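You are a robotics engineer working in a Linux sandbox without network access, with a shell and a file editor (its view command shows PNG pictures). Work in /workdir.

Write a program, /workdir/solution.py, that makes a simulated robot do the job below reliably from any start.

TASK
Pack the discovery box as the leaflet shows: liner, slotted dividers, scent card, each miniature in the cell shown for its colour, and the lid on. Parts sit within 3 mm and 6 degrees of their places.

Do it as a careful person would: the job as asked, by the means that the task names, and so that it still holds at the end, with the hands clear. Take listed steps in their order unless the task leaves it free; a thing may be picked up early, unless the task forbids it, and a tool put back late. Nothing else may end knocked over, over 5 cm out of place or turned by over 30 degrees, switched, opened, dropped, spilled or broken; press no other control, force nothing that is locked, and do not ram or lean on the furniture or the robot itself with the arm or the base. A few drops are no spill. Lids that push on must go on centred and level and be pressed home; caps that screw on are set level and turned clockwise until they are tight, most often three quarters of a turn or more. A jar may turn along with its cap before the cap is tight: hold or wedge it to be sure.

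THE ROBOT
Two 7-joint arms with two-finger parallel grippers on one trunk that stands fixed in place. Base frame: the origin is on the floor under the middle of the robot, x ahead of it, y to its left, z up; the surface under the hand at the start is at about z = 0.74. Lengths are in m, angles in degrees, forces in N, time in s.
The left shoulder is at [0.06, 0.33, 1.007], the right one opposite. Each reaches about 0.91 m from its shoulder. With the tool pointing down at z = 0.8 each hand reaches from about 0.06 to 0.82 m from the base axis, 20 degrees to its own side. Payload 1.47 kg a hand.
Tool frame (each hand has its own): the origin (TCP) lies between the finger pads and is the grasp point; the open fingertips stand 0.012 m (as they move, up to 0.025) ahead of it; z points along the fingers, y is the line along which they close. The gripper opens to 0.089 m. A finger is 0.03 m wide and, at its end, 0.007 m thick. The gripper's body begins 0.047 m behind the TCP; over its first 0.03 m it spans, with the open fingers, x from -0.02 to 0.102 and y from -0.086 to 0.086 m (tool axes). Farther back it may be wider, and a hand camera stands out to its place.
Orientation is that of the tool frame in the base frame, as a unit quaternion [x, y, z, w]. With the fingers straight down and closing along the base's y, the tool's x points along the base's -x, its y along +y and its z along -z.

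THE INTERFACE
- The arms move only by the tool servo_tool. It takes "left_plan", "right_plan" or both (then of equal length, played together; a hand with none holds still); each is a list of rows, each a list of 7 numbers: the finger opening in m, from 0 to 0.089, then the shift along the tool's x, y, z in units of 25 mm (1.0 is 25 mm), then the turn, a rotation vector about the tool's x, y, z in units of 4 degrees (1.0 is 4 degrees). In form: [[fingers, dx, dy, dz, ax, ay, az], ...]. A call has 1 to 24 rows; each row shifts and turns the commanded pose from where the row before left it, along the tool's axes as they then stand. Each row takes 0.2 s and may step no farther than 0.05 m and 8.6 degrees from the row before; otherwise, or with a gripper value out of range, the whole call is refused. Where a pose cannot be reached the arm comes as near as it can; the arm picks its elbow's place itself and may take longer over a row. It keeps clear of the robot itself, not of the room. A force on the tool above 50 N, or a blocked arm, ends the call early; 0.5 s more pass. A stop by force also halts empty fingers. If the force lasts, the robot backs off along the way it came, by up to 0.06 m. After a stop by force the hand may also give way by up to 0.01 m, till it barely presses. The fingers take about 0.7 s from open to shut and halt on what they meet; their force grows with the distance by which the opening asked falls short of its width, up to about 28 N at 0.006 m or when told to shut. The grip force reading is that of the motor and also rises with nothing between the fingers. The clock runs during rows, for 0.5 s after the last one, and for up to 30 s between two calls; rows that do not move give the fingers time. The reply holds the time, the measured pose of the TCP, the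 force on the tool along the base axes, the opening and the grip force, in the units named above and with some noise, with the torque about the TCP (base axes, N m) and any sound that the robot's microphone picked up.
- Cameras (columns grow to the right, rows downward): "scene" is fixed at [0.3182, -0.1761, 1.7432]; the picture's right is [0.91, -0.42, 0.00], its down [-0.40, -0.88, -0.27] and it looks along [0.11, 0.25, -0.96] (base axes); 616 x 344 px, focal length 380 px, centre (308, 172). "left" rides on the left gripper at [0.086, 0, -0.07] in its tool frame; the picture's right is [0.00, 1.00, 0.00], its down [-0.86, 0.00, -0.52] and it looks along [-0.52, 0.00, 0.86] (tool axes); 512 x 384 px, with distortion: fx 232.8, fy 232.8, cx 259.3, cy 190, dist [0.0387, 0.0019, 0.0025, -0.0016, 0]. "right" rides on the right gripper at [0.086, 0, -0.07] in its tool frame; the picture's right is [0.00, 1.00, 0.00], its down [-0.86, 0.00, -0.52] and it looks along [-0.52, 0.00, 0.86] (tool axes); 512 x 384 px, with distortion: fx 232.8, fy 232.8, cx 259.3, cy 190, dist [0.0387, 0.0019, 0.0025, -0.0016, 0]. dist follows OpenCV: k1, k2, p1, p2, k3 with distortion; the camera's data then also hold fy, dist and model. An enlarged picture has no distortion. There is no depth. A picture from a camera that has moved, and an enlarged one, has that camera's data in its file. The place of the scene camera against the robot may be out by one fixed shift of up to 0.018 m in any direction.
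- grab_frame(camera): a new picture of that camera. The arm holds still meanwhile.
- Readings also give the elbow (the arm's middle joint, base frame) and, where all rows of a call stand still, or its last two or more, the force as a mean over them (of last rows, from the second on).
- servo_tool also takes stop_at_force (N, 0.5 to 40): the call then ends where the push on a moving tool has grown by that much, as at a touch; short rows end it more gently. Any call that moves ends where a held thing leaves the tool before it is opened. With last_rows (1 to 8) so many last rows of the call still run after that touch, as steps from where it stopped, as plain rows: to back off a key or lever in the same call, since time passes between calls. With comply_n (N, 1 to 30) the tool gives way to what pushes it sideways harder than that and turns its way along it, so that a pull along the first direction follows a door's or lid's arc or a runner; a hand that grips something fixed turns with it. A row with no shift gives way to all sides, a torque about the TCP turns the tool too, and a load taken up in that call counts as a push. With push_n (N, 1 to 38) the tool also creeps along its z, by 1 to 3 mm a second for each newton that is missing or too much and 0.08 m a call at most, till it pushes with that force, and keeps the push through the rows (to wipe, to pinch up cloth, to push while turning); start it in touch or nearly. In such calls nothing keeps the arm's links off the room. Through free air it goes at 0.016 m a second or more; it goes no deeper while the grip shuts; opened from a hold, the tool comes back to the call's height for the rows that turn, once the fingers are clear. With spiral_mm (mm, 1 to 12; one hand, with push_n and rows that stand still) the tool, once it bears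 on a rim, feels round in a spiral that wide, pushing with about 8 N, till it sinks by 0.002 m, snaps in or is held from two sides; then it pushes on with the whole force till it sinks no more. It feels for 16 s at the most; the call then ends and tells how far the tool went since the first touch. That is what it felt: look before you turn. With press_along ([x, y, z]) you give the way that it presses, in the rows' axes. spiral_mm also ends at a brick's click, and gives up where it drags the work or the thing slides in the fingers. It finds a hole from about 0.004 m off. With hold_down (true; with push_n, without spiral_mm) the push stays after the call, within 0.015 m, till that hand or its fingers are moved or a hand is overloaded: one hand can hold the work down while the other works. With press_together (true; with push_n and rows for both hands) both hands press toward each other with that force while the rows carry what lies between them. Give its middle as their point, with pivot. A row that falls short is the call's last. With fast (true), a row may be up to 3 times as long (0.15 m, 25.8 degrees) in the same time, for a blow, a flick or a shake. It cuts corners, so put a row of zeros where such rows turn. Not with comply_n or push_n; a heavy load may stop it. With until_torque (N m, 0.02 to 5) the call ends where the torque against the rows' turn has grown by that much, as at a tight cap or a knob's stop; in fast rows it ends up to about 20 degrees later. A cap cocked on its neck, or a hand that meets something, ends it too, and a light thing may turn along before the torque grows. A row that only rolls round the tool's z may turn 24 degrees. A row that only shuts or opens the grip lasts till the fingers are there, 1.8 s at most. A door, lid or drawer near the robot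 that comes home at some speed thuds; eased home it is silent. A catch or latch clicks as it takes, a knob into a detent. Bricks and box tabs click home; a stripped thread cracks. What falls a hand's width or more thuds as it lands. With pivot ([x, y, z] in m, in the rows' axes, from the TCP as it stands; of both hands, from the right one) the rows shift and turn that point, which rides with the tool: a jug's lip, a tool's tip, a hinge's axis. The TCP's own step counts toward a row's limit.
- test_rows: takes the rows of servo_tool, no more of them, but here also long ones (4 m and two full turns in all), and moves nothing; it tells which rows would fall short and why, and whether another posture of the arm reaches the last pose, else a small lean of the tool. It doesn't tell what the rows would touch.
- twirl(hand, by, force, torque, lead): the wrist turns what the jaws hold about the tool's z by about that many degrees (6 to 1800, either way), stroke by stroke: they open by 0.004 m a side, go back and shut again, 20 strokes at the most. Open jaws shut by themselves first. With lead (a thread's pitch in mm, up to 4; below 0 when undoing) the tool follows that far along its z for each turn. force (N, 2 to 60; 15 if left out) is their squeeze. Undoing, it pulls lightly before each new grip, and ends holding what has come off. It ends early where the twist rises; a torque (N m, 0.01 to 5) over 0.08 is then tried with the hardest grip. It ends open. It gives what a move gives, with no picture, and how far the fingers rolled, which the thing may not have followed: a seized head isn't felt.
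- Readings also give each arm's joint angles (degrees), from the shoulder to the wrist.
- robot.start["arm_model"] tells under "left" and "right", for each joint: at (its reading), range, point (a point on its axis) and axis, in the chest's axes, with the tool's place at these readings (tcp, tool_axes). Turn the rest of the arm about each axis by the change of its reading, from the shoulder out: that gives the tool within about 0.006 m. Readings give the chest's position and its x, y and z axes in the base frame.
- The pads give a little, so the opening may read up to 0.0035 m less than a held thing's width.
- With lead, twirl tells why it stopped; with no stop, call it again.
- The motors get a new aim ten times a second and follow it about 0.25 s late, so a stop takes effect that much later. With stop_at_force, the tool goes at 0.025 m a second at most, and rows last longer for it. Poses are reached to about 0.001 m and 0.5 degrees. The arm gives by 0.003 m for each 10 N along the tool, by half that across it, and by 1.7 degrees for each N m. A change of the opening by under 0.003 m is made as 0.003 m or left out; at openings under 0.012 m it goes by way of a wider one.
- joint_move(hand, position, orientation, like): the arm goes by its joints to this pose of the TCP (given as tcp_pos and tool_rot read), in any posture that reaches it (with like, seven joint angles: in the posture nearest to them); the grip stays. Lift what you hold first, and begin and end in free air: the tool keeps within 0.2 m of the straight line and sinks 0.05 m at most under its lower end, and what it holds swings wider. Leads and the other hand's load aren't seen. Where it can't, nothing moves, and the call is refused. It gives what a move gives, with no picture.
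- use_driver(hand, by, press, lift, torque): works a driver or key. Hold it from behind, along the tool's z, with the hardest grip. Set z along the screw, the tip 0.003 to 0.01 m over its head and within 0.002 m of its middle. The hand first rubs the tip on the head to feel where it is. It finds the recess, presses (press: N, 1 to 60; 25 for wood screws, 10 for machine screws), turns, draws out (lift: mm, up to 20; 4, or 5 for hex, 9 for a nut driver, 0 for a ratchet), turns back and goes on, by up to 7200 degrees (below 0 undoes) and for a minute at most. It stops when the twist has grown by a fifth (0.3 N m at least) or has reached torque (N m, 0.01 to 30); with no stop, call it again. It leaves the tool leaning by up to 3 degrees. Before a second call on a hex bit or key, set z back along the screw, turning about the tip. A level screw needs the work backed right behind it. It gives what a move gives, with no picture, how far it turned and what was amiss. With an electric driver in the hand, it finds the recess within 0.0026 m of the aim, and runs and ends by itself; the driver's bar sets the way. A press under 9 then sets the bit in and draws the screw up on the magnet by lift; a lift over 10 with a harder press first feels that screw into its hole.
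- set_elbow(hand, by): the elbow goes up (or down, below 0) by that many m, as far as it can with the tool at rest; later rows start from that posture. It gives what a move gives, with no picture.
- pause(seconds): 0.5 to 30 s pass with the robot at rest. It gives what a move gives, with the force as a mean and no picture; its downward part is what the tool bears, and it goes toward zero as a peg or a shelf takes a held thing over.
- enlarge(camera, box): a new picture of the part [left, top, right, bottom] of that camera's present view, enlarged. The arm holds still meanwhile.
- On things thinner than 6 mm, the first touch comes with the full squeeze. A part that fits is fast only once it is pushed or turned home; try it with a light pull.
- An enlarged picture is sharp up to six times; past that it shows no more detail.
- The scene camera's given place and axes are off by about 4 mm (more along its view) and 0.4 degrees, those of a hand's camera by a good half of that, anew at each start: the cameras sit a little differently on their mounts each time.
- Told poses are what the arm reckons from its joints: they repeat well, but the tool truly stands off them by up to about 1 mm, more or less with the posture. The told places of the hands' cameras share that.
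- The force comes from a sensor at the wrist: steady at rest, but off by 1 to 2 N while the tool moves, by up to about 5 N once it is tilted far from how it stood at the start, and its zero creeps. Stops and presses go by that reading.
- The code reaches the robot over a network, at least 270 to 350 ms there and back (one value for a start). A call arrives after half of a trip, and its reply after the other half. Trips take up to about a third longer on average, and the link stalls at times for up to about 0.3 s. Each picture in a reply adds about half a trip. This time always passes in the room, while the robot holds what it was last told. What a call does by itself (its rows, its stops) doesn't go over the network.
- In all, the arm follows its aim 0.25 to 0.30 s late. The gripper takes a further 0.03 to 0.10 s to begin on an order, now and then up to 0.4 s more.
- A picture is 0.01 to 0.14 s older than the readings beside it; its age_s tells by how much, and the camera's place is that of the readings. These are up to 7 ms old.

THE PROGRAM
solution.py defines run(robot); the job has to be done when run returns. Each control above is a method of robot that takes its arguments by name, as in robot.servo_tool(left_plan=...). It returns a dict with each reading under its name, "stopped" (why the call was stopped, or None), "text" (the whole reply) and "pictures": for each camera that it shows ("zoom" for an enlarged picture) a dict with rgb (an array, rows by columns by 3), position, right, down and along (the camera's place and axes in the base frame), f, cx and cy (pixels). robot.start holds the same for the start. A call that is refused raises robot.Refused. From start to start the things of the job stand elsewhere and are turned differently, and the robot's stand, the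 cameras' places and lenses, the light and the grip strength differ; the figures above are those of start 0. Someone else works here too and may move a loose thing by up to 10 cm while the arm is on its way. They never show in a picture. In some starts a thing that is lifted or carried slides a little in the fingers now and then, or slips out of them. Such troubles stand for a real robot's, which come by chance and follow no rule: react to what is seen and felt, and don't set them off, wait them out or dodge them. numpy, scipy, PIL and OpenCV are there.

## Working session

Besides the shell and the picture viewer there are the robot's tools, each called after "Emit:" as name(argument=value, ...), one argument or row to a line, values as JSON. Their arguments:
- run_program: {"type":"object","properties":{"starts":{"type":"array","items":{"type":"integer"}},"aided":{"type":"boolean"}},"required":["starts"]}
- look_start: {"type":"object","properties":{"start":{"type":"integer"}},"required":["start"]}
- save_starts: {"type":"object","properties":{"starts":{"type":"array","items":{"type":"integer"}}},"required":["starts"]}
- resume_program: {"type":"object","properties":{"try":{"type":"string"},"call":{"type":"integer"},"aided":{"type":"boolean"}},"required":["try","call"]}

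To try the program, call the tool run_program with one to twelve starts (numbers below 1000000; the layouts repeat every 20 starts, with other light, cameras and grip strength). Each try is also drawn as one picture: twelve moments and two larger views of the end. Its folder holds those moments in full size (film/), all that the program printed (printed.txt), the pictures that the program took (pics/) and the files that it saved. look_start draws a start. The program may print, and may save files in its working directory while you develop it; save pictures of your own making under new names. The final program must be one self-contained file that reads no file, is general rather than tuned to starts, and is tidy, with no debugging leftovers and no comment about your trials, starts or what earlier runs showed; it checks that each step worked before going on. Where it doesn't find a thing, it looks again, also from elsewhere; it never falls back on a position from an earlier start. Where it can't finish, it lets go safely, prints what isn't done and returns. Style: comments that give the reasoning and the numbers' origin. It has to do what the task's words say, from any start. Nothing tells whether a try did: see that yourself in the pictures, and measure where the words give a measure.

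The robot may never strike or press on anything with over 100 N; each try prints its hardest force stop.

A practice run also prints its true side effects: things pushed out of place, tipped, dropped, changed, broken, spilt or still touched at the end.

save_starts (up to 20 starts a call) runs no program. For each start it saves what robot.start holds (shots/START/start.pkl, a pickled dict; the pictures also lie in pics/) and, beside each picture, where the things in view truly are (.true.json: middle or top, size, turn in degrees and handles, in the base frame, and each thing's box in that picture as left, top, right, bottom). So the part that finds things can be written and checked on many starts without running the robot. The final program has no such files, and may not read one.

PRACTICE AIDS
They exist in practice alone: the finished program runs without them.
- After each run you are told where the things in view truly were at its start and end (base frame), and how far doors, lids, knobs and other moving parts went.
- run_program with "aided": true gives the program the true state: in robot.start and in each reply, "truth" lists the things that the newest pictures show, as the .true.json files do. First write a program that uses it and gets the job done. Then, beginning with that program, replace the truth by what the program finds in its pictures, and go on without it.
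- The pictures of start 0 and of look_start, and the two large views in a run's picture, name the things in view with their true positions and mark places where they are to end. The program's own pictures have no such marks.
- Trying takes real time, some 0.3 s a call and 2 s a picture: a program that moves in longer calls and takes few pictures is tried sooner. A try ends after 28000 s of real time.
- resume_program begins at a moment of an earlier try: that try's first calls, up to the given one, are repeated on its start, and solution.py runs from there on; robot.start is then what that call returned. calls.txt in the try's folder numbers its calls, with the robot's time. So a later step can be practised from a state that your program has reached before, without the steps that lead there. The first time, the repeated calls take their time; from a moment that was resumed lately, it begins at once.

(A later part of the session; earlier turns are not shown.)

```bash
cd /workdir && cat src/a_geom.py src/d_arm.py src/dev_hooks.py; cat drop4.py; cat ed.py
```

```text
import contextlib
import itertools
from functools import cache, cached_property

import cv2
import numpy as np
from scipy import ndimage, optimize, spatial
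from scipy.spatial.transform import Rotation

# All lengths are mm and all angles degrees; metres appear only at the robot's interface.
TABLE = 740.0
WORKPLACE = (150, -650), (1000, 550)  # corners of all that either hand can reach or see well
X, Y, Z = np.eye(3)


class Trouble(Exception):
    """A step did not work; whoever catches it looks again and retries."""


class Short(Trouble):
    """A hand did not get where it was sent."""


class Lost(Trouble):
    """Trying again will not help."""


# ---------------------------------------------------------------- poses (4 x 4 matrices)

def pose(position=(0, 0, 0), turn=(0, 0, 0)):
    """A pose from a position and a rotation vector."""
    T = np.eye(4)
    T[:3, :3] = Rotation.from_rotvec(np.radians(turn)).as_matrix()
    T[:3, 3] = position
    return T


def upright(x=0.0, y=0.0, z=0.0, yaw=0.0):
    return pose((x, y, z), (0, 0, yaw))


def tool_down(position, yaw, lean=0.0):
    """Fingers down and the camera on the side that `yaw` points away from. With `lean` the
    fingers swing toward the camera's side, which brings the camera over them."""
    return upright(*position, yaw) @ pose(turn=(0, 180 + lean, 0))


def finger_tip(gap):
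    """How far the fingertips stand ahead of the TCP; the fingers swing on links."""
    return np.interp(gap, (0, 20, 50, 89), (24.4, 25.1, 22.5, 12))


def raised(T, height):
    return upright(z=height) @ T


def inverse(T):
    return np.linalg.inv(T)


def apply(T, points):
    return np.asarray(points, float) @ T[:3, :3].T + T[:3, 3]


def turn_of(T):
    return np.degrees(Rotation.from_matrix(T[:3, :3]).as_rotvec())


def difference(A, B):
    """How far apart two poses are, as (mm, degrees)."""
    D = inverse(A) @ B
    return np.linalg.norm(D[:3, 3]), np.linalg.norm(turn_of(D))


def is_near(A, B, distance, angle):
    return np.linalg.norm(A[:3, 3] - B[:3, 3]) < distance and difference(A, B)[1] < angle


def yaw_of(T):
    """Heading of a thing or a tool, read from its y axis, which a lean leaves level."""
    return np.degrees(np.arctan2(-T[0, 1], T[1, 1]))


def tilt_of(T):
    return np.degrees(np.arccos(np.clip(T[2, 2], -1, 1)))


def wrap(angle):
    return (angle + 180) % 360 - 180


def unit(v):
    return v / np.maximum(np.linalg.norm(v, axis=-1, keepdims=True), 1e-9)


def block(x, y, z):
    """A solid block from its three (low, high) ranges."""
    return np.sort(np.array([x, y, z], float), axis=1).T


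def corners_of(solid, margin=0.0):
    return np.array(list(itertools.product(*zip(solid[0] - margin, solid[1] + margin))))


def hidden(points, eye, solids):
    """Which points have one of the (pose, block) solids between them and the eye."""
    out = np.zeros(len(points), bool)
    for T, (low, high) in solids:
        into = inverse(T)
        p = apply(into, points)
        ray = apply(into, eye) - p
        ray[np.abs(ray) < 1e-9] = 1e-9
        a, b = (low - p) / ray, (high - p) / ray
        enter, leave = np.minimum(a, b).max(1), np.maximum(a, b).min(1)
        out |= (leave > np.maximum(enter, 0.002)) & (enter < 1)
    return out


# ---------------------------------------------------------------- the arms

OPEN = 88.8
CARRY = TABLE + 165  # the TCP's height in transit: a held part clears all on the table by 25
REST_JOINTS = [-15, -40, 0, 136, 0, 84, -15]  # elbow up, hand down, all rolls near their middle


def hand_blocks(gap):
    """The gripper's body, its camera and its fingers in the tool frame, each with the numbers of
    points that stand for it."""
    inner, tip = gap / 2, finger_tip(gap)
    blocks = [(block((-35, 35), (-65, 65), (-160, -45)), (2, 6, 7)),
              (block((60, 112), (-22, 22), (-100, -63)), (3, 3, 2))]
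    for s in (-1, 1):
        blocks += [(block((-15, 15), (s * inner, s * (inner + 7.5)), (tip - 30, tip)), (6, 2, 6)),
                   (block((-8, 8), (s * inner, s * (inner + 14)), (tip - 30, tip - 6)), (3, 2, 4))]
    return blocks


@cache
def hand_points(gap):
    return np.array([point for solid, counts in hand_blocks(gap)
                     for point in itertools.product(*map(np.linspace, *solid, counts))])


def hands_fit(A, gap_a, B, gap_b):
    """Whether two hands at these poses stay 8 clear of each other."""
    points = apply(inverse(A) @ B, hand_points(gap_b))
    return all(np.maximum(low - points, points - high).max(1).min() > 8
               for (low, high), _ in hand_blocks(gap_a))


class Arm:
    def __init__(self, robot, side):
        self.robot, self.side, self.reading = robot, side, robot.start
        self.aim = self.pose  # the controller's commanded pose, from which rows count
        self.opening = OPEN
        self.load, self.load_width = None, 0.0
        self.mishaps = []  # tool poses that it did not get to
        self.lens = View(robot.start["pictures"][side])
        self.wood = self.lens.wood
        self.lens_distortion = robot.start["pictures"][side].get("dist", np.zeros(5))
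        self.mount = inverse(self.pose) @ self.lens.told
        self.mount_error = np.eye(4)
        model = robot.start["arm_model"][side]
        joints = 1000 * np.array(model["point"])
        self.shoulder = joints[0] + 1000 * np.array(robot.start["chest position"])
        self.stretch = np.linalg.norm(joints[3] - joints[0]) + np.linalg.norm(joints[4] - joints[3])
        roll_axis, to_tcp = np.array(model["axis"][6]), 1000 * np.array(model["tcp"]) - joints[4]
        self.hand_length = abs(to_tcp @ roll_axis)
        self.wrist_offset = np.linalg.norm(np.cross(to_tcp, roll_axis))
        self.mirror = 1 if side == "left" else -1
        self.rest = tool_down((330, 400 * self.mirror, TABLE + 320), 180)

    # --- readings

    @property
    def pose(self):
        T = pose(1000 * np.array(self.reading[self.side + "_tcp_pos"]))
        T[:3, :3] = Rotation.from_quat(self.reading[self.side + "_tool_rot"]).as_matrix()
        return T

    @property
    def gap(self):
        return 1000 * self.reading[self.side + "_finger_gap"]

    @property
    def joints(self):
        return self.reading[self.side + "_joint angles"]

    @property
    def force(self):
        return np.array(self.reading[self.side + "_contact_force"])

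    def solids(self):
        """Pads, ribs and links of the fingers and the gripper's body, each 1 oversize."""
        inner, tip = self.gap / 2 - 0.5, finger_tip(self.gap) + 1
        blocks = [block((-32, 32), (-70, 70), (-160, -40))]
        for s in (-1, 1):
            blocks += [block((-16, 16), (s * inner, s * (inner + 8.5)), (-20, tip)),
                       block((-9, 9), (s * inner, s * (inner + 15)), (-20, tip - 5)),
                       block((-15, 15), (s * inner, s * (inner + 55)), (-47, tip - 40))]
        return [(self.pose, b) for b in blocks]

    # --- what the arm can reach

    def bearing(self, T):
        return np.degrees(np.arctan2(T[1, 3] - self.shoulder[1], T[0, 3] - self.shoulder[0]))

    def slack(self, T):
        """How far the arm is from fully stretched with the tool at T, or from folding up against
        itself or the trunk; the latter bounds are those that test_rows gives."""
        wrist = T[:3, 3] - self.hand_length * T[:3, 2] - self.shoulder
        ahead = wrist @ T[:3, 2]
        aside = np.linalg.norm(wrist - ahead * T[:3, 2])
        return min(self.stretch - np.hypot(ahead, aside - self.wrist_offset),
                   np.hypot(*wrist[:2]) - 190 + 0.45 * min(wrist[2], 0), wrist[0] - 110, T[0, 3] - 210)

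    def roll(self, T):
        """The last joint's angle at T with the elbow up: zero with the camera facing outward."""
        return self.mirror * wrap(yaw_of(T) - self.bearing(T) - 180)

    # --- moving

    def play(self, poses, opening=None, **options):
        """Run through the poses. Returns why the robot stopped early, or None."""
        self.opening = self.opening if opening is None else min(opening, OPEN)
        for first in range(0, len(poses), 24):
            rows, before = [], self.aim
            for T in poses[first:first + 24]:
                step = inverse(before) @ T
                rows.append([float(v) for v in (self.opening / 1000, *step[:3, 3] / 25,
                                                *turn_of(step) / 4)])
                before = T
            self.reading = self.robot.servo_tool(**{self.side + "_plan": rows}, **options)
            self.aim = before
            if self.reading["stopped"]:
                self.aim = self.pose
            self.check_load()
            if self.reading["stopped"]:
                return self.reading["stopped"]
        return None

    def check_load(self):
        """A load that is lost between two calls shows only in the fingers having shut."""
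        if self.load and (self.gap < max(self.load_width - 8, 0.5)
                          or "left the tool" in (self.reading["stopped"] or "")):
            thing = self.load
            self.let_go(None)
            thing.pose = upright(*thing.pose[:2, 3], TABLE, yaw_of(thing.pose))  # to be sought there
            raise Trouble(f"the {thing.name} slipped out of the fingers")

    def take(self, thing, local):
        thing.carrier, thing.local, self.load, self.load_width = self, local, thing, self.gap

    def let_go(self, carrier):
        self.load.ride_on(carrier)
        self.load = None

    @property
    def twist(self):
        """The shoulder's and forearm's rolls wind up on servo moves; their limit is 175."""
        if self.joints[5] < 20:  # once the wrist is past straight, it may come back the wrong way
            return 175
        return max(abs(self.joints[0]), abs(self.joints[2]), 1.5 * abs(self.joints[4]))

    def untwist(self):
        """Go to the rest posture by the joints. If there is no way from here, there may be one
        next time."""
        with contextlib.suppress(self.robot.Refused):
            self.reading = self.robot.joint_move(
                hand=self.side, position=list(self.rest[:3, 3] / 1000), like=REST_JOINTS,
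                orientation=list(Rotation.from_matrix(self.rest[:3, :3]).as_quat()))
            self.aim = self.pose
            self.check_load()

    def follow_reading(self, share):
        """Correct the reckoned commanded pose by part of what the arm reports."""
        error = inverse(self.aim) @ self.pose
        self.aim = self.aim @ pose(share * error[:3, 3], share * turn_of(error))

    def settle(self):
        """The arm creeps on by up to 1 after a move has ended; wait for that."""
        self.reading = self.robot.pause(seconds=0.5)
        self.check_load()
        self.follow_reading(0.5)

    def path(self, start, goal, roll, speed):
        """Rows from start to goal that ease in and out, turning the way the last joint allows."""
        swing = wrap(self.bearing(goal) - self.bearing(start))
        turn = min((wrap(yaw_of(goal) - yaw_of(start)) + k for k in (-360, 0, 360)),
                   key=lambda d: abs(roll + self.mirror * (d - swing)) + 0.05 * abs(d))
        turned = upright(yaw=turn) @ start
        lean = turn_of(inverse(turned) @ goal)
        shift = goal[:3, 3] - start[:3, 3]
        # Easing peaks at 1.5 times the mean step; a row may turn 8.6 degrees.
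        count = int(max(np.linalg.norm(shift) / speed, (abs(turn) + np.linalg.norm(lean)) / 5.5)) + 2
        poses = []
        for t in np.arange(1, count + 1) / count:
            t = t * t * (3 - 2 * t)
            T = upright(yaw=t * turn) @ start @ pose(turn=t * lean)
            T[:3, 3] = start[:3, 3] + t * shift
            poses.append(T)
        return poses, roll + self.mirror * (turn - swing)

    def move(self, *goals, opening=None, speed=30.0):
        """Go through free air to each goal in turn."""
        poses, start, roll = [], self.aim, self.joints[6]
        for goal in goals:
            if max(difference(start, goal)) > 0.05 or not poses:
                more, roll = self.path(start, goal, roll, speed)
                poses, start = poses + more, goal
        stopped = self.play(poses, opening)
        off, turned = difference(self.pose, goals[-1])
        if stopped or off > 4 or turned > 2:
            self.aim = self.pose
            raise Short(f"the {self.side} hand did not arrive ({stopped or f'{off:.0f} mm short'})")
        self.follow_reading(0.5)

    def feel_to(self, goal, force, step):
        """A straight move that ends at a touch. The stop comes 0.25 s late, so rows of `step` mm
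        add about 4 N per mm. Returns how far short of the goal the hand ended."""
        start = self.aim
        count = max(1, int(np.ceil(difference(start, goal)[0] / step)))
        whole = inverse(start) @ goal
        poses = [start @ pose(t * whole[:3, 3], t * turn_of(whole))
                 for t in np.arange(1, count + 1) / count]
        stopped = self.play(poses, stop_at_force=force)
        short = (goal[:3, 3] - self.pose[:3, 3]) @ unit(goal[:3, 3] - start[:3, 3])
        return max(short, 0.01) if stopped else 0.0

    def grip(self, opening):
        self.play([self.aim], opening)

    # --- the hand's camera

    def looking_at(self, point, distance, yaw, lean):
        """The tool pose that has `point` a little above the middle of the picture, clear of the
        fingers: the camera looks 31 degrees off their direction, the point lies 27 off."""
        T = tool_down((0, 0, 0), yaw, lean)
        ray = np.array([-np.sin(np.radians(27)), 0, np.cos(np.radians(27))])
        T[:3, 3] = point - apply(T, self.mount[:3, 3] + distance * ray)
        return T

    def picture(self, points=None):
        """A new picture, enlarged as far as it goes while it still holds the points."""
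        height, width = self.lens.rgb.shape[:2]
        if points is not None:
            seen = apply(inverse(self.pose @ self.mount @ self.mount_error), points)
            flat = seen[:, :2] / np.maximum(seen[:, 2:], 1)
            radial = 1 + self.lens_distortion[0] * np.minimum(np.sum(flat ** 2, 1, keepdims=True), 2)
            pixels = np.clip(flat * radial * self.lens.focal + self.lens.centre, 0, (width, height))
            low, high = pixels.min(0), pixels.max(0)
            half = np.array([width, height]) / 2 * max(*(high - low) / (width, height), 1 / 6)
            middle = np.clip((low + high) / 2, half, (width, height) - half)
            if half[0] < 0.43 * width:
                box = [int(round(v)) for v in (*(middle - half), *(middle + half))]
                reply = self.robot.enlarge(camera=self.side, box=box)
                return View(reply["pictures"]["zoom"], self.mount_error, self.solids(), self.wood)
        picture = self.robot.grab_frame(camera=self.side)["pictures"][self.side]
        wood = wood_in(picture["rgb"])
        self.wood = self.wood if wood is None else wood
        return View(picture, self.mount_error, self.solids(), self.wood)




# ======================= development hooks (not part of the final program)
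import pickle, os, time as _time
_N=[0]; _LOG=[]
def _log(*a):
    with open('log.txt','a') as f: _print(*a,file=f)
_print=print
def print(*a,**k):
    _print(*a,**k); _log('>>',*a)
def overlay(view,shape,T,im=None):
    if im is None: im=view.rgb[:,:,::-1].copy()
    e=Edges(view,shape,T,1.5)
    if e.count:
        sc=max(0.5,2*e.pixel)
        off,found=e.nearest(sc)
        for u,o,f in zip(view.project(e.points),off,found):
            cv2.circle(im,tuple((u*16).astype(int).tolist()),12,(0,255,0) if f and abs(o)<0.6*sc else (255,0,255),-1,cv2.LINE_AA,4)
    return im
def fmt(T): return f'[{T[0,3]:.1f} {T[1,3]:.1f} {T[2,3]:.1f} yaw {yaw_of(T):.1f} tilt {min(tilt_of(T),180-tilt_of(T)):.1f}]' if T is not None else 'None'
def fmt6(D): return np.round(np.r_[D[:3,3],turn_of(D)],2).tolist()
_CALL=[0]; _DEPTH=[0]; _TRUTH=[None]
def _flush(): pass
def _save(kind,r,views,shape,guess,spread,pivot,note=''):
    _N[0]+=1; nm=type(shape).__name__; pv=guess if pivot is None else pivot
    if r.pose is None: return
    _log(f'   {kind}{_N[0]:03d} {nm} m={r.matched:.2f} n={r.count:.0f} {fmt(r.pose)} d={fmt6(inverse(pv)@r.pose@inverse(guess)@pv)} {note}')
    os.makedirs('fits',exist_ok=True)
    if kind=='fallen': nm='Fallen'
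    cv2.imwrite(f'fits/{_N[0]:03d}_{nm}.jpg',np.hstack([overlay(v,shape,r.pose) for v in views[-3:]]),[1,88])
    attrs={k:v for k,v in vars(shape).items() if k in('length','colour')}; attrs['n']=len(getattr(shape,'plates',[]))
    pickle.dump(dict(views=[dict(rgb=cv2.imencode('.jpg',v.rgb,[1,97,cv2.IMWRITE_JPEG_SAMPLING_FACTOR,cv2.IMWRITE_JPEG_SAMPLING_FACTOR_444])[1],focal=v.focal,centre=v.centre,told=v.told,pose=v.pose,solids=v.solids,wood=v.wood) for v in views],shape=type(shape).__name__,attrs=attrs,guess=guess,spread=spread,pivot=pivot,result=r.pose,matched=r.matched,truth=_TRUTH[0]),open(f'fits/{_N[0]:03d}_{nm}.pkl','wb'))
def _outer(f,after):
    def g(*a,**k):
        _DEPTH[0]+=1
        try: r=f(*a,**k)
        finally: _DEPTH[0]-=1
        if not _DEPTH[0]: after(r,*a,**k)
        return r
    return g
def _tr(shape):
    return [f"TRUE {t['centre']} yaw {t['yaw']} tilt {t['tilt']}" for t in (_TRUTH[0] or []) if t['name']==getattr(shape,'colour','')+' miniature']
fit=_outer(fit,lambda r,views,shape,guess,spread,pivot=None,thorough=True:_save('fit',r,views,shape,guess,spread,pivot))
fit_turned=_outer(fit_turned,lambda r,views,shape,guesses,spread,pivot=None:_save('fit',r,views,shape,min(guesses,key=lambda g:difference(g,r.pose)[1]),spread,pivot))
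fit_fallen=_outer(fit_fallen,lambda r,views,shape,point:_save('fallen',r,views,shape,pose(point),None,None,f'mid {apply(r.pose,(0,0,28)).round(0)} axis {r.pose[:3,2].round(2)} {_tr(shape)}'))
fit_mount=_outer(fit_mount,lambda r,views,shape,guess:_log(f'   mount {len(views)}',(fmt6(r[0])[:3],fmt(r[1])) if r else None))
def _loose(r,space,shape,seeds):
    _save('loose',r,space.views,shape,r.pose,None,None,f'merit {r.merit:.2f} mid {apply(r.pose,shape.extent.mean(0)).round(0)} slots {slots_show(space.views,shape,r.pose) if shape.slotted else 0:.2f}')
fit_loose=_outer(fit_loose,_loose)
_feel=Arm.feel_to
def feel_to(self,goal,force,step):
    f0=self.force; q0=np.array(self.reading[self.side+'_torque']); z0=self.aim[2,3]; r=_feel(self,goal,force,step)
    _log(f'   feel {self.side[0]} {z0:.0f}>{goal[2,3]:.0f} short={r:.1f} err={np.round(self.pose[:3,3]-goal[:3,3],1).tolist()} dF={np.round(self.force-f0,1).tolist()} dQ={np.round((np.array(self.reading[self.side+'_torque'])-q0)@self.pose[:3,:3],2).tolist()} gap={self.gap:.1f} c{_CALL[0]}')
    return r
Arm.feel_to=feel_to
_spot=TableMap.spot
def spot(self,shape,allowed,turns):
    _flush(); T,s=_spot(self,shape,allowed,turns); _log(f'   spot {type(shape).__name__} {getattr(shape,"colour","")} {s:.2f} {fmt(T)}'); return T,s
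TableMap.spot=spot
def _trace(name):
    f=getattr(Packer,name)
    def g(self,*a,**k):
        _flush()
        _log(name,*[x.name if isinstance(x,Thing) else x.side if isinstance(x,Arm) else '' for x in a],f'c{_CALL[0]}',*[f'j={[round(j) for j in x.joints]} {fmt(x.pose)}' for x in a if isinstance(x,Arm)])
        try: return f(self,*a,**k)
        finally: _flush()
    setattr(Packer,name,g)
for _n in _TRACE if '_TRACE' in globals() else ('overview','locate','locate_miniature','locate_fallen','examine_fallen','hand_over','examine','calibrate','read_leaflet','pick','set_down','put_aside','pack','press','line_up','check_cells','pack_level','rescue_card','shove','scoop','clear_away'):
    if hasattr(Packer,_n): _trace(_n)
_plan=Packer.plan
def plan(self,thing,seat):
    t=_time.process_time(); a,g,p=_plan(self,thing,seat)
    _log(f'   plan {a.side} span {thing.shape.span(g)} tool {fmt(thing.pose@g)} effort {self.effort(a,thing,thing.pose,g):.1f} place {fmt(p)} {_time.process_time()-t:.0f}s'); return a,g,p
Packer.plan=plan
_blobs=Packer.blobs
def blobs(self,*a):
    r=_blobs(self,*a); _log('   blobs',np.round(r[:4]).tolist()); return r
Packer.blobs=blobs
class _Spy:
    def __init__(s,r): s._r=r; s.start=r.start; s.Refused=r.Refused
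    def __getattr__(s,n):
        f=getattr(s._r,n)
        def g(**k):
            r=f(**k); _CALL[0]+=1
            if r.get('truth'): _TRUTH[0]=r['truth']
            if r.get('stopped') and 'as much as was asked' not in r['stopped']: _log(f'   STOP c{_CALL[0]}',r['stopped'][:200],r['left_tcp_pos'],r['right_tcp_pos'],r['left_finger_gap'],r['right_finger_gap'])
            if n=='joint_move': _log('   joint_move',r[k['hand']+'_joint angles'],r[k['hand']+'_tcp_pos'],f'c{_CALL[0]}')
            for l in r.get('text','').split('\n'):
                if 'sound' in l or 'heard' in l or 'microphone' in l: _log(f'   SOUND c{_CALL[0]}',l[:120])
            return r
        return g
_run=run
def run(robot):
    t0=_time.time()
    try: _run(_Spy(robot))
    except Exception:
        import traceback; print(traceback.format_exc()[-900:])
    finally: _flush(); _log(f'real {_time.time()-t0:.0f}s cpu {_time.process_time():.0f}s')


_cap=cap_shows
def cap_shows(views,colour,T):
    r=_cap(views,colour,T)
    if r>0.25: _log(f'   cap {colour} {r:.2f}')
    return r

_route=Packer.route
def route(self,things,most):
    t=_time.process_time(); r=_route(self,things,most)
    _log(f'   route {most} edge {self.table.corners()[:,0].min():.1f} card {self.card.middle.round(1)}',[(STROKES.index(st),len(ps)*5-5,ps[-1][:2,3].round().tolist(),round(yaw_of(ps[-1]))) for st,ps in r] if r else None,f'{_time.process_time()-t:.0f}s'); return r
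Packer.route=route
_hs=heading_shows
def heading_shows(views,T):
    r=_hs(views,T); _log(f'   heading {r:.2f}'); return r


# ======================= practice: drop things on purpose
def _drop(self,arm,seat,rng,frac=None):
    th=arm.load
    cost,turned=self.best_seat(arm,th.shape,inverse(th.local),seat)
    foot=self.base.pose@turned; goal=raised(foot,TABLE+72-foot[2,3])@inverse(th.local)
    for o in self.arms:
        if o is not arm: self.park(o)
    poses=[]; start=arm.aim; roll=arm.joints[6]
    for g in [raised(T,max(CARRY-T[2,3],0)) for T in (arm.aim,goal)]+[goal@pose(th.shape.peek)]:
        more,roll=arm.path(start,g,roll,30); poses+=more; start=g
    k=int(rng.integers(3,len(poses))); k0=k; n=len(poses)
    w=arm.gap; arm.load=None
    try:
        if k>20: arm.play(poses[:k-20]); poses=poses[k-20:]; k=20
        rows=[]; before=arm.aim
        for i,T in enumerate(poses[:k+3]):
            st=inverse(before)@T; rows.append([float(v) for v in (0 if i<k else (w+14)/1000,*st[:3,3]/25,*turn_of(st)/4)]); before=T
        arm.reading=arm.robot.servo_tool(**{arm.side+'_plan':rows}); arm.aim=arm.pose; arm.grip(w+14); arm.move(raised(arm.aim,20)); arm.grip(0)
    finally: arm.load=th
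    _log(f'DROP {th.name} at {fmt(arm.pose)} k={k0}/{n}')
    arm.check_load()

_D={'done':set()}
def _state(self,name,thing,seat):
    pickle.dump(dict(name=thing.name,seat=seat,call=_CALL[0],last=thing.pose,base=self.base.name,table=(self.table.pose,self.table.shape.extent),bare=self.bare,mounts=[a.mount_error for a in self.arms],things={t.name:(t.pose,getattr(t.carrier,'name',None)) for t in self.things if t.known},start=self.left.robot.start),open(name,'wb'))
_insert=Packer.insert
def insert(self,arm,seat):
    th=arm.load; rng=_D.setdefault('rng',np.random.default_rng(int(abs(self.box.pose[0,3])*1000)))
    if th.name not in _D['done']:
        _D['done'].add(th.name)
        if rng.random()<ODDS.get(type(th.shape).__name__ if th.shape is not CARD else 'Card',0):
            try: _drop(self,arm,seat,rng)
            finally: _state(self,f'state{_CALL[0]}.pkl',th,seat)
    return _insert(self,arm,seat)
Packer.insert=insert
_pack=Packer.pack
def pack(self,thing,seat):
    if isinstance(thing.shape,Miniature) and 'Miniature' not in ODDS: return
    if thing.shape is CARD:
        try: return _pack(self,thing,seat)
        except Lost as e: print('card given up',e); return
    return _pack(self,thing,seat)
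Packer.pack=pack
_cc=Packer.check_cells
Packer.check_cells=lambda self,c:_cc(self,c) if 'Miniature' in ODDS else None
_ef=Packer.examine_fallen
def examine_fallen(self,thing,*a):
    r=_ef(self,thing,*a)
    _log('   TRUE',[(t['centre'],t['yaw'],t['tilt']) for t in _TRUTH[0] or [] if t['name'].split()[-2:]==thing.name.split()[-2:] or (thing.name in('lid','liner') and thing.name in t['name'])])
    return r
Packer.examine_fallen=examine_fallen
ODDS=dict(Card=1)
V='src/c_vision.py'; S='src/b_shapes.py'; J='src/e_job.py'; A='src/d_arm.py'; G='src/a_geom.py'; H='src/dev_hooks.py'
def sub(f,a,b):
    s=open(f).read(); assert s.count(a)==1,(f,a[:60],s.count(a)); open(f,'w').write(s.replace(a,b))
def between(f,a,b,new):
    s=open(f).read(); assert s.count(a)==1,(f,a,s.count(a)); i=s.index(a); j=len(s) if b is None else s.index(b,i+1); open(f,'w').write(s[:i]+new+s[j:])
```

```bash
cd /workdir && awk '/DROP/{f=1} f' runs/041_start805/log.txt | cut -c1-230 | grep -v "spot \|SOUND" | tail -75
```

```text
>> Trouble: the fingers did not get under the scent card.
locate_fallen scent card  c424
examine_fallen scent card   c424
   loose057 Plate m=1.00 n=164 [329.6 86.8 742.2 yaw 39.5 tilt 89.6] d=[0.0, 0.0, -0.0, 0.0, -0.0, 0.0] merit 0.90 mid [320. 114. 742.] slots 0.00
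   heading 3.35
   TRUE [([0.319, 0.114, 0.741], 19.0, 90)]
rescue_card c434
overview c434
   route 5 edge 302.0 card [320.1 114.2 742. ] [(3, 20, [314.0, 133.0], -161)] 0s
shove   c448
   feel l 829>774 short=0.0 err=[0.6, -0.2, 0.6] dF=[-0.4, 0.0, -0.2] dQ=[-0.02, 0.07, 0.0] gap=0.0 c451
   feel l 775>760 short=3.6 err=[0.9, 0.3, 3.6] dF=[0.2, 0.1, -0.3] dQ=[-0.02, -0.02, 0.01] gap=0.0 c453
   fit058 Plate m=1.00 n=164 [324.1 101.8 742.1 yaw 62.7 tilt 89.8] d=[-1.07, -0.42, -2.69, -0.58, -1.01, 0.35] 
scoop right   c460 j=[-7, -40, -5, 136, -3, 84, -11] [329.9 -400.5 1059.3 yaw 179.9 tilt 0.3]
   feel r 836>776 short=0.0 err=[-0.5, 0.4, -0.4] dF=[-0.1, 0.1, 0.3] dQ=[0.01, 0.0, 0.0] gap=27.6 c465
   feel r 776>758 short=0.0 err=[-0.5, 0.4, 0.3] dF=[0.0, -0.1, -0.2] dQ=[0.0, -0.01, 0.0] gap=27.6 c466
>> Trouble: the fingers did not get under the scent card.
locate_fallen scent card  c469
examine_fallen scent card   c469
   loose059 Plate m=1.00 n=164 [331.4 89.1 742.1 yaw 30.4 tilt 89.7] d=[0.0, 0.0, 0.0, -0.0, -0.0, -0.0] merit 0.91 mid [320. 116. 742.] slots 0.00
   heading 3.33
   TRUE [([0.319, 0.116, 0.741], 23.0, 90)]
rescue_card c478
overview c478
   route 5 edge 302.0 card [320.  115.7 741.9] [(11, 30, [314.0, 145.0], -178)] 1s
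shove   c492
   feel l 829>774 short=0.0 err=[-0.4, -0.5, -0.2] dF=[-0.7, 0.0, 0.2] dQ=[-0.02, 0.1, -0.01] gap=0.0 c495
   feel l 774>760 short=3.5 err=[-0.2, -0.1, 3.5] dF=[0.3, 0.0, -0.1] dQ=[0.01, -0.04, 0.01] gap=0.0 c497
   fit060 Plate m=1.00 n=164 [315.8 112.8 742.3 yaw -25.8 tilt 89.9] d=[0.07, -0.05, -1.72, -0.22, 1.8, 0.43] 
scoop left   c504 j=[57, -26, -20, 158, -12, 47, -133] [299.5 144.1 867.7 yaw 0.2 tilt 0.1]
   feel l 837>777 short=0.0 err=[-0.6, 0.1, -0.3] dF=[0.1, 0.2, -0.1] dQ=[-0.01, -0.03, -0.0] gap=28.4 c508
   feel l 777>758 short=0.0 err=[-0.1, 0.2, -0.4] dF=[0.0, 0.0, 0.2] dQ=[-0.01, 0.01, 0.0] gap=28.4 c509
>> Trouble: the fingers did not get under the scent card.
locate_fallen scent card  c512
examine_fallen scent card   c512
   loose061 Plate m=0.56 n=164 [311.4 114.1 742.3 yaw -6.0 tilt 89.2] d=[0.0, -0.0, 0.0, -0.0, 0.0, -0.0] merit 0.62 mid [313. 143. 742.] slots 0.00
   heading -5.08
   TRUE [([0.314, 0.154, 0.741], -4.0, 90)]
examine_fallen scent card   c526
   loose062 Plate m=0.57 n=164 [311.4 113.5 741.8 yaw 41.2 tilt 89.7] d=[0.0, 0.0, -0.0, -0.0, -0.0, -0.0] merit 0.63 mid [313. 142. 742.] slots 0.00
   heading -5.19
   TRUE [([0.314, 0.154, 0.741], -4.0, 90)]
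overview c535
examine_fallen scent card   c548
   loose063 Plate m=0.56 n=164 [311.5 114.4 742.9 yaw 2.0 tilt 88.0] d=[0.0, -0.0, 0.0, -0.0, 0.0, -0.0] merit 0.62 mid [314. 143. 742.] slots 0.00
   heading -5.56
   TRUE [([0.314, 0.154, 0.741], -4.0, 90)]
examine_fallen scent card   c557
   loose064 Plate m=0.67 n=161 [781.4 -105.1 744.7 yaw 94.8 tilt 2.8] d=[0.0, 0.0, 0.0, -0.0, 0.0, -0.0] merit 0.61 mid [ 783. -106.  774.] slots 0.00
   loose065 Plate m=0.55 n=184 [785.4 -104.6 736.8 yaw -85.4 tilt 21.6] d=[-0.0, 0.0, 0.0, 0.0, -0.0, 0.0] merit 0.50 mid [ 775. -107.  764.] slots 0.00
   heading 0.00
   TRUE [([0.314, 0.154, 0.741], -4.0, 90)]
examine_fallen scent card   c575
   loose066 Plate m=0.61 n=188 [761.8 227.8 739.9 yaw -84.9 tilt 13.0] d=[-0.0, 0.0, 0.0, 0.0, -0.0, -0.0] merit 0.67 mid [756. 225. 768.] slots 0.00
   heading 0.02
   TRUE [([0.314, 0.154, 0.741], -4.0, 90)]
>> card given up the scent card is out of reach
pack_level lid  c584
pack lid  c584
locate lid  c584
   joint_move [-14.2, -39.4, -0.3, 135.6, -0.2, 83.9, -14.5] [0.3299, 0.4003, 1.0599] c586
   fit067 Lid m=0.99 n=258 [396.1 -244.0 740.5 yaw 87.8 tilt 0.4] d=[-0.48, -1.66, -0.46, -0.4, -0.09, -0.19] 
   plan right span 20.0 tool [395.7 -244.1 808.1 yaw -92.2 tilt 0.4] effort 0.2 place None 0s
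pick right lid  c588 j=[19, -15, -6, 140, -2, 55, 15] [423.5 -242.8 922.6 yaw 179.9 tilt 0.2]
   feel r 835>808 short=0.0 err=[-0.8, 0.2, -0.0] dF=[0.4, 0.1, -0.2] dQ=[0.05, -0.01, 0.0] gap=28.8 c590
   feel r 808>828 short=0.0 err=[-0.3, 0.5, -0.2] dF=[-0.3, 0.2, -0.5] dQ=[-0.01, -0.03, 0.01] gap=20.0 c592
line_up right  c592 j=[33, -10, -20, 153, -5, 36, -70] [395.4 -243.6 827.9 yaw -92.1 tilt 0.6]
   fit068 Liner m=1.00 n=94 [579.3 16.9 747.5 yaw -0.3 tilt 0.5] d=[-2.09, 0.92, -0.96, -0.05, 0.06, 0.01] 
   fit069 Lid m=0.99 n=71 [528.7 20.2 811.3 yaw 0.0 tilt 0.8] d=[-2.06, -0.02, -0.16, 0.03, 0.46, -0.01] 
   feel r 865>849 short=0.0 err=[-0.6, -0.0, -0.9] dF=[-0.1, 0.0, -0.3] dQ=[0.01, 0.01, 0.0] gap=20.0 c599
   feel r 849>845 short=0.0 err=[-0.3, 0.0, -0.7] dF=[0.0, 0.1, 0.2] dQ=[-0.02, 0.0, -0.01] gap=20.0 c600
   feel r 845>835 short=0.0 err=[0.0, 0.8, 4.0] dF=[-2.2, -0.8, 7.5] dQ=[-0.06, 0.13, 0.03] gap=20.0 c601
   fit070 Lid m=1.00 n=258 [581.1 20.3 771.3 yaw -0.3 tilt 0.2] d=[1.88, 0.32, -2.72, 0.55, -0.01, -0.04] 
>> The box is packed and closed.
real 1557s cpu 261s
```

```bash
cd /workdir && awk '/DROP/{f=1} f' runs/041_start805/log.txt | cut -c1-200 | grep -v "spot \|SOUND" | head -75; ls runs/041_start805 runs/041_start805/fits | tail -50 | tr '\n' ' '
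```

```text
DROP scent card at [566.0 106.5 925.0 yaw -167.6 tilt 0.7] k=13/23
>> Trouble: the scent card slipped out of the fingers.
locate_fallen scent card  c225
examine_fallen scent card   c225
   joint_move [-14.3, -39.5, -0.2, 135.6, -0.1, 84.0, -14.4] [0.3292, 0.3999, 1.06] c231
   loose045 Plate m=1.00 n=164 [638.7 171.2 743.0 yaw 3.3 tilt 88.7] d=[0.0, 0.0, 0.0, -0.0, -0.0, 0.0] merit 1.13 mid [615. 155. 744.] slots 0.00
   loose046 Plate m=1.00 n=164 [638.3 171.8 742.2 yaw 3.8 tilt 88.9] d=[0.0, 0.0, 0.0, -0.0, 0.0, 0.0] merit 1.13 mid [614. 155. 743.] slots 0.00
   heading -2.34
   TRUE [([0.614, 0.155, 0.742], -55.0, 91)]
rescue_card c240
overview c240
   route 5 edge 302.0 card [614.5 155.3 742.8] None 3s
   route 9 edge 302.0 card [614.5 155.3 742.8] [(6, 80, [546.0, 190.0], 2), (2, 140, [406.0, 185.0], 2), (2, 95, [311.0, 181.0], 2)] 0s
clear_away purple miniature c253
locate_miniature purple miniature  c253
   fit047 Miniature m=0.97 n=90 [503.3 146.9 740.7 yaw 44.5 tilt 0.5] d=[0.84, -3.15, -0.3, -0.45, -0.1, -0.48] 
pick left purple miniature  c256 j=[32, 10, -10, 121, 2, 50, -9] [509.2 145.1 876.4 yaw 149.8 tilt 0.2]
   feel l 835>808 short=0.0 err=[1.2, 0.2, -0.0] dF=[-0.1, -0.2, 0.5] dQ=[0.04, 0.01, -0.01] gap=23.6 c258
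   feel l 808>828 short=0.0 err=[0.5, 0.3, -0.3] dF=[-0.1, 0.4, -1.4] dQ=[-0.05, 0.05, 0.01] gap=15.2 c260
put_aside left c260 j=[31, 13, -9, 126, 3, 41, 4] [503.4 147.5 827.3 yaw 164.4 tilt 0.6]
set_down left  c260 j=[31, 13, -9, 126, 3, 41, 4] [503.4 147.5 827.3 yaw 164.4 tilt 0.6]
   feel l 877>823 short=0.0 err=[1.1, 0.3, 0.4] dF=[-0.1, 0.1, 0.2] dQ=[-0.02, 0.02, 0.0] gap=15.2 c262
   feel l 823>799 short=7.2 err=[0.8, -0.1, 7.2] dF=[0.1, -0.4, 0.5] dQ=[0.06, 0.01, 0.01] gap=15.2 c263
   route 5 edge 302.0 card [614.5 155.3 742.8] [(6, 80, [546.0, 190.0], 2), (2, 140, [406.0, 185.0], 2), (2, 95, [311.0, 181.0], 2)] 1s
shove   c265
   feel l 829>774 short=0.0 err=[0.5, 0.4, 0.1] dF=[-0.4, 0.4, -0.4] dQ=[-0.07, 0.03, 0.01] gap=0.0 c267
   feel l 775>760 short=3.1 err=[0.4, 0.4, 3.1] dF=[0.3, -0.1, 0.6] dQ=[0.08, -0.04, 0.01] gap=0.0 c269
   fit048 Plate m=0.52 n=164 [551.1 156.5 742.4 yaw -175.7 tilt 89.0] d=[3.54, 1.27, -3.92, 0.1, -1.49, 1.89] 
>> Trouble: the scent card has not gone where it was pushed.
locate_fallen scent card  c275
examine_fallen scent card   c275
   loose049 Plate m=0.92 n=164 [552.5 137.1 742.9 yaw -176.1 tilt 87.6] d=[0.0, 0.0, -0.0, 0.0, -0.0, -0.0] merit 1.06 mid [551. 166. 742.] slots 0.00
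   heading 2.83
   TRUE [([0.55, 0.166, 0.742], 4.0, 92)]
rescue_card c282
overview c282
   route 5 edge 304.0 card [550.5 166.  741.7] [(1, 5, [550.0, 171.0], 4), (2, 145, [406.0, 161.0], 4), (2, 90, [316.0, 155.0], 4), (1, 30, [314.0, 185.0], 4)] 1s
shove   c295
   feel l 831>776 short=0.0 err=[0.0, 0.0, 0.0] dF=[-0.1, -0.5, 0.1] dQ=[0.07, 0.02, -0.0] gap=0.0 c298
   feel l 777>762 short=5.2 err=[-0.6, 0.2, 5.2] dF=[0.2, -0.4, -0.2] dQ=[0.07, -0.04, -0.0] gap=0.0 c300
   fit050 Plate m=1.00 n=164 [552.4 137.5 743.2 yaw 174.3 tilt 87.8] d=[-1.3, 0.2, -3.02, 0.4, 0.32, 0.61] 
   route 5 edge 304.0 card [550.4 166.4 742.1] [(2, 75, [476.0, 161.0], 4), (6, 110, [402.0, 92.0], 83), (4, 125, [333.0, 181.0], 172), (0, 20, [313.0, 184.0], 172)] 1s
shove   c307
   feel l 829>774 short=0.0 err=[0.1, -0.6, 0.1] dF=[0.1, 0.7, 0.1] dQ=[-0.01, 0.1, -0.01] gap=0.0 c310
   feel l 775>760 short=5.0 err=[-0.2, -0.5, 5.0] dF=[0.1, -0.1, 0.4] dQ=[-0.01, -0.0, -0.01] gap=0.0 c312
   fit051 Plate m=1.00 n=164 [476.8 137.6 743.9 yaw -174.5 tilt 87.6] d=[-0.95, -1.43, 4.6, -0.27, 0.47, -0.19] 
   route 5 edge 304.0 card [475.  166.5 742.7] [(6, 15, [460.0, 164.0], 14), (2, 150, [315.0, 127.0], 14)] 1s
shove   c318
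   feel l 829>774 short=0.0 err=[-0.1, -0.0, 0.3] dF=[-0.2, -0.3, 0.1] dQ=[0.03, -0.05, 0.0] gap=0.0 c320
   feel l 775>760 short=4.4 err=[0.3, 0.2, 4.4] dF=[0.0, 0.1, 0.2] dQ=[-0.01, 0.02, 0.0] gap=0.0 c322
   fit052 Plate m=1.00 n=164 [467.1 136.4 743.3 yaw -164.3 tilt 87.5] d=[-0.26, 0.32, 0.54, -0.12, -0.77, 0.58] 
   route 5 edge 304.0 card [459.7 164.4 742. ] [(2, 150, [315.0, 126.0], 15)] 1s
shove   c328
   feel l 829>774 short=0.0 err=[-0.1, -0.6, 0.6] dF=[0.4, 0.1, 0.7] dQ=[-0.04, 0.01, -0.01] gap=0.0 c330
   feel l 775>760 short=4.3 err=[0.0, -0.1, 4.3] dF=[-0.5, 0.3, 0.0] dQ=[0.06, 0.03, 0.01] gap=0.0 c332
   fit053 Plate m=1.00 n=164 [324.0 97.8 742.4 yaw -143.9 tilt 89.6] d=[1.75, 0.37, -2.4, 2.34, -0.32, -0.38] 
scoop right   c340 j=[21, -44, -24, 135, -16, 87, 4] [330.8 -401.3 1059.7 yaw -179.9 tilt 0.3]
   feel r 836>776 short=0.0 err=[-0.2, 1.0, 0.8] dF=[-0.2, -0.3, 0.3] dQ=[0.04, 0.05, 0.01] gap=27.6 c345
   feel r 776>758 short=0.0 err=[-0.2, 1.6, 1.8] dF=[-0.3, 0.2, 0.0] dQ=[-0.01, 0.0, -0.01] gap=27.6 c346
>> Trouble: the fingers did not get under the scent card.
locate_fallen scent card  c349
examine_fallen scent card   c349
   loose054 Plate m=0.63 n=164 [326.5 96.1 742.3 yaw -135.3 tilt 89.1] d=[0.0, 0.0, 0.0, 0.0, 0.0, -0.0] merit 0.68 mid [317. 124. 742.] slots 0.00
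   heading 5.40
   TRUE [([0.319, 0.114, 0.741], 19.0, 90)]
examine_fallen scent card   c365
   loose055 Plate m=0.63 n=164 [326.1 96.0 741.1 yaw 8.4 tilt 89.2] d=[0.0, 0.0, 0.0, -0.0, 0.0, 0.0] merit 0.68 mid [317. 123. 742.] slots 0.00
   heading 4.42
   TRUE [([0.319, 0.114, 0.741], 19.0, 90)]
overview c374
examine_fallen scent card   c387
   loose056 Plate m=0.61 n=164 [326.4 96.3 741.2 yaw -14.7 tilt 89.3] d=[0.0, 0.0, 0.0, 0.0, -0.0, 0.0] merit 0.67 mid [317. 124. 742.] slots 0.00
   heading 4.14
   TRUE [([0.319, 0.114, 0.741], 19.0, 90)]
rescue_card c396
046_Plate.jpg 046_Plate.pkl 047_Miniature.jpg 047_Miniature.pkl 048_Plate.jpg 048_Plate.pkl 049_Plate.jpg 049_Plate.pkl 050_Plate.jpg 050_Plate.pkl 051_Plate.jpg 051_Plate.pkl 052_Plate.jpg 052_Plate.pkl 053_Plate.jpg 053_Plate.pkl 054_Plate.jpg 054_Plate.pkl 055_Plate.jpg 055_Plate.pkl 056_Plate.jpg 056_Plate.pkl 057_Plate.jpg 057_Plate.pkl 058_Plate.jpg 058_Plate.pkl 059_Plate.jpg 059_Plate.pkl 060_Plate.jpg 060_Plate.pkl 061_Plate.jpg 061_Plate.pkl 062_Plate.jpg 062_Plate.pkl 063_Plate.jpg 063_Plate.pkl 064_Plate.jpg 064_Plate.pkl 065_Plate.jpg 065_Plate.pkl 066_Plate.jpg 066_Plate.pkl 067_Lid.jpg 067_Lid.pkl 068_Liner.jpg 068_Liner.pkl 069_Lid.jpg 069_Lid.pkl 070_Lid.jpg 070_Lid.pkl 
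```

```bash
cd /workdir && python3 mt.py v/a.png 1 runs/041_start805/fits/057_Plate.jpg runs/041_start805/fits/061_Plate.jpg; cat mt.py
```

```text
import sys,cv2,numpy as np
# mt.py out ncols [rot] files...
out=sys.argv[1]; n=int(sys.argv[2]); fs=sys.argv[3:]; rot=False; sc=1
if fs[0]=='rot': rot=True; fs=fs[1:]
if fs[0].startswith('x'): sc=float(fs[0][1:]); fs=fs[1:]
ims=[cv2.imread(f) for f in fs]
if rot: ims=[i[::-1,::-1].copy() for i in ims]
if sc!=1: ims=[cv2.resize(i,None,fx=sc,fy=sc,interpolation=cv2.INTER_AREA if sc<1 else cv2.INTER_CUBIC) for i in ims]
for i,f in zip(ims,fs): cv2.putText(i,f.split('/')[-1][:-4],(3,12),0,0.45,(0,255,255),1)
h=max(i.shape[0] for i in ims); w=max(i.shape[1] for i in ims)
ims=[cv2.copyMakeBorder(i,0,h-i.shape[0],0,w-i.shape[1],0) for i in ims]
while len(ims)%n: ims.append(np.zeros_like(ims[0]))
cv2.imwrite(out,np.vstack([np.hstack(ims[i:i+n]) for i in range(0,len(ims),n)]))
```

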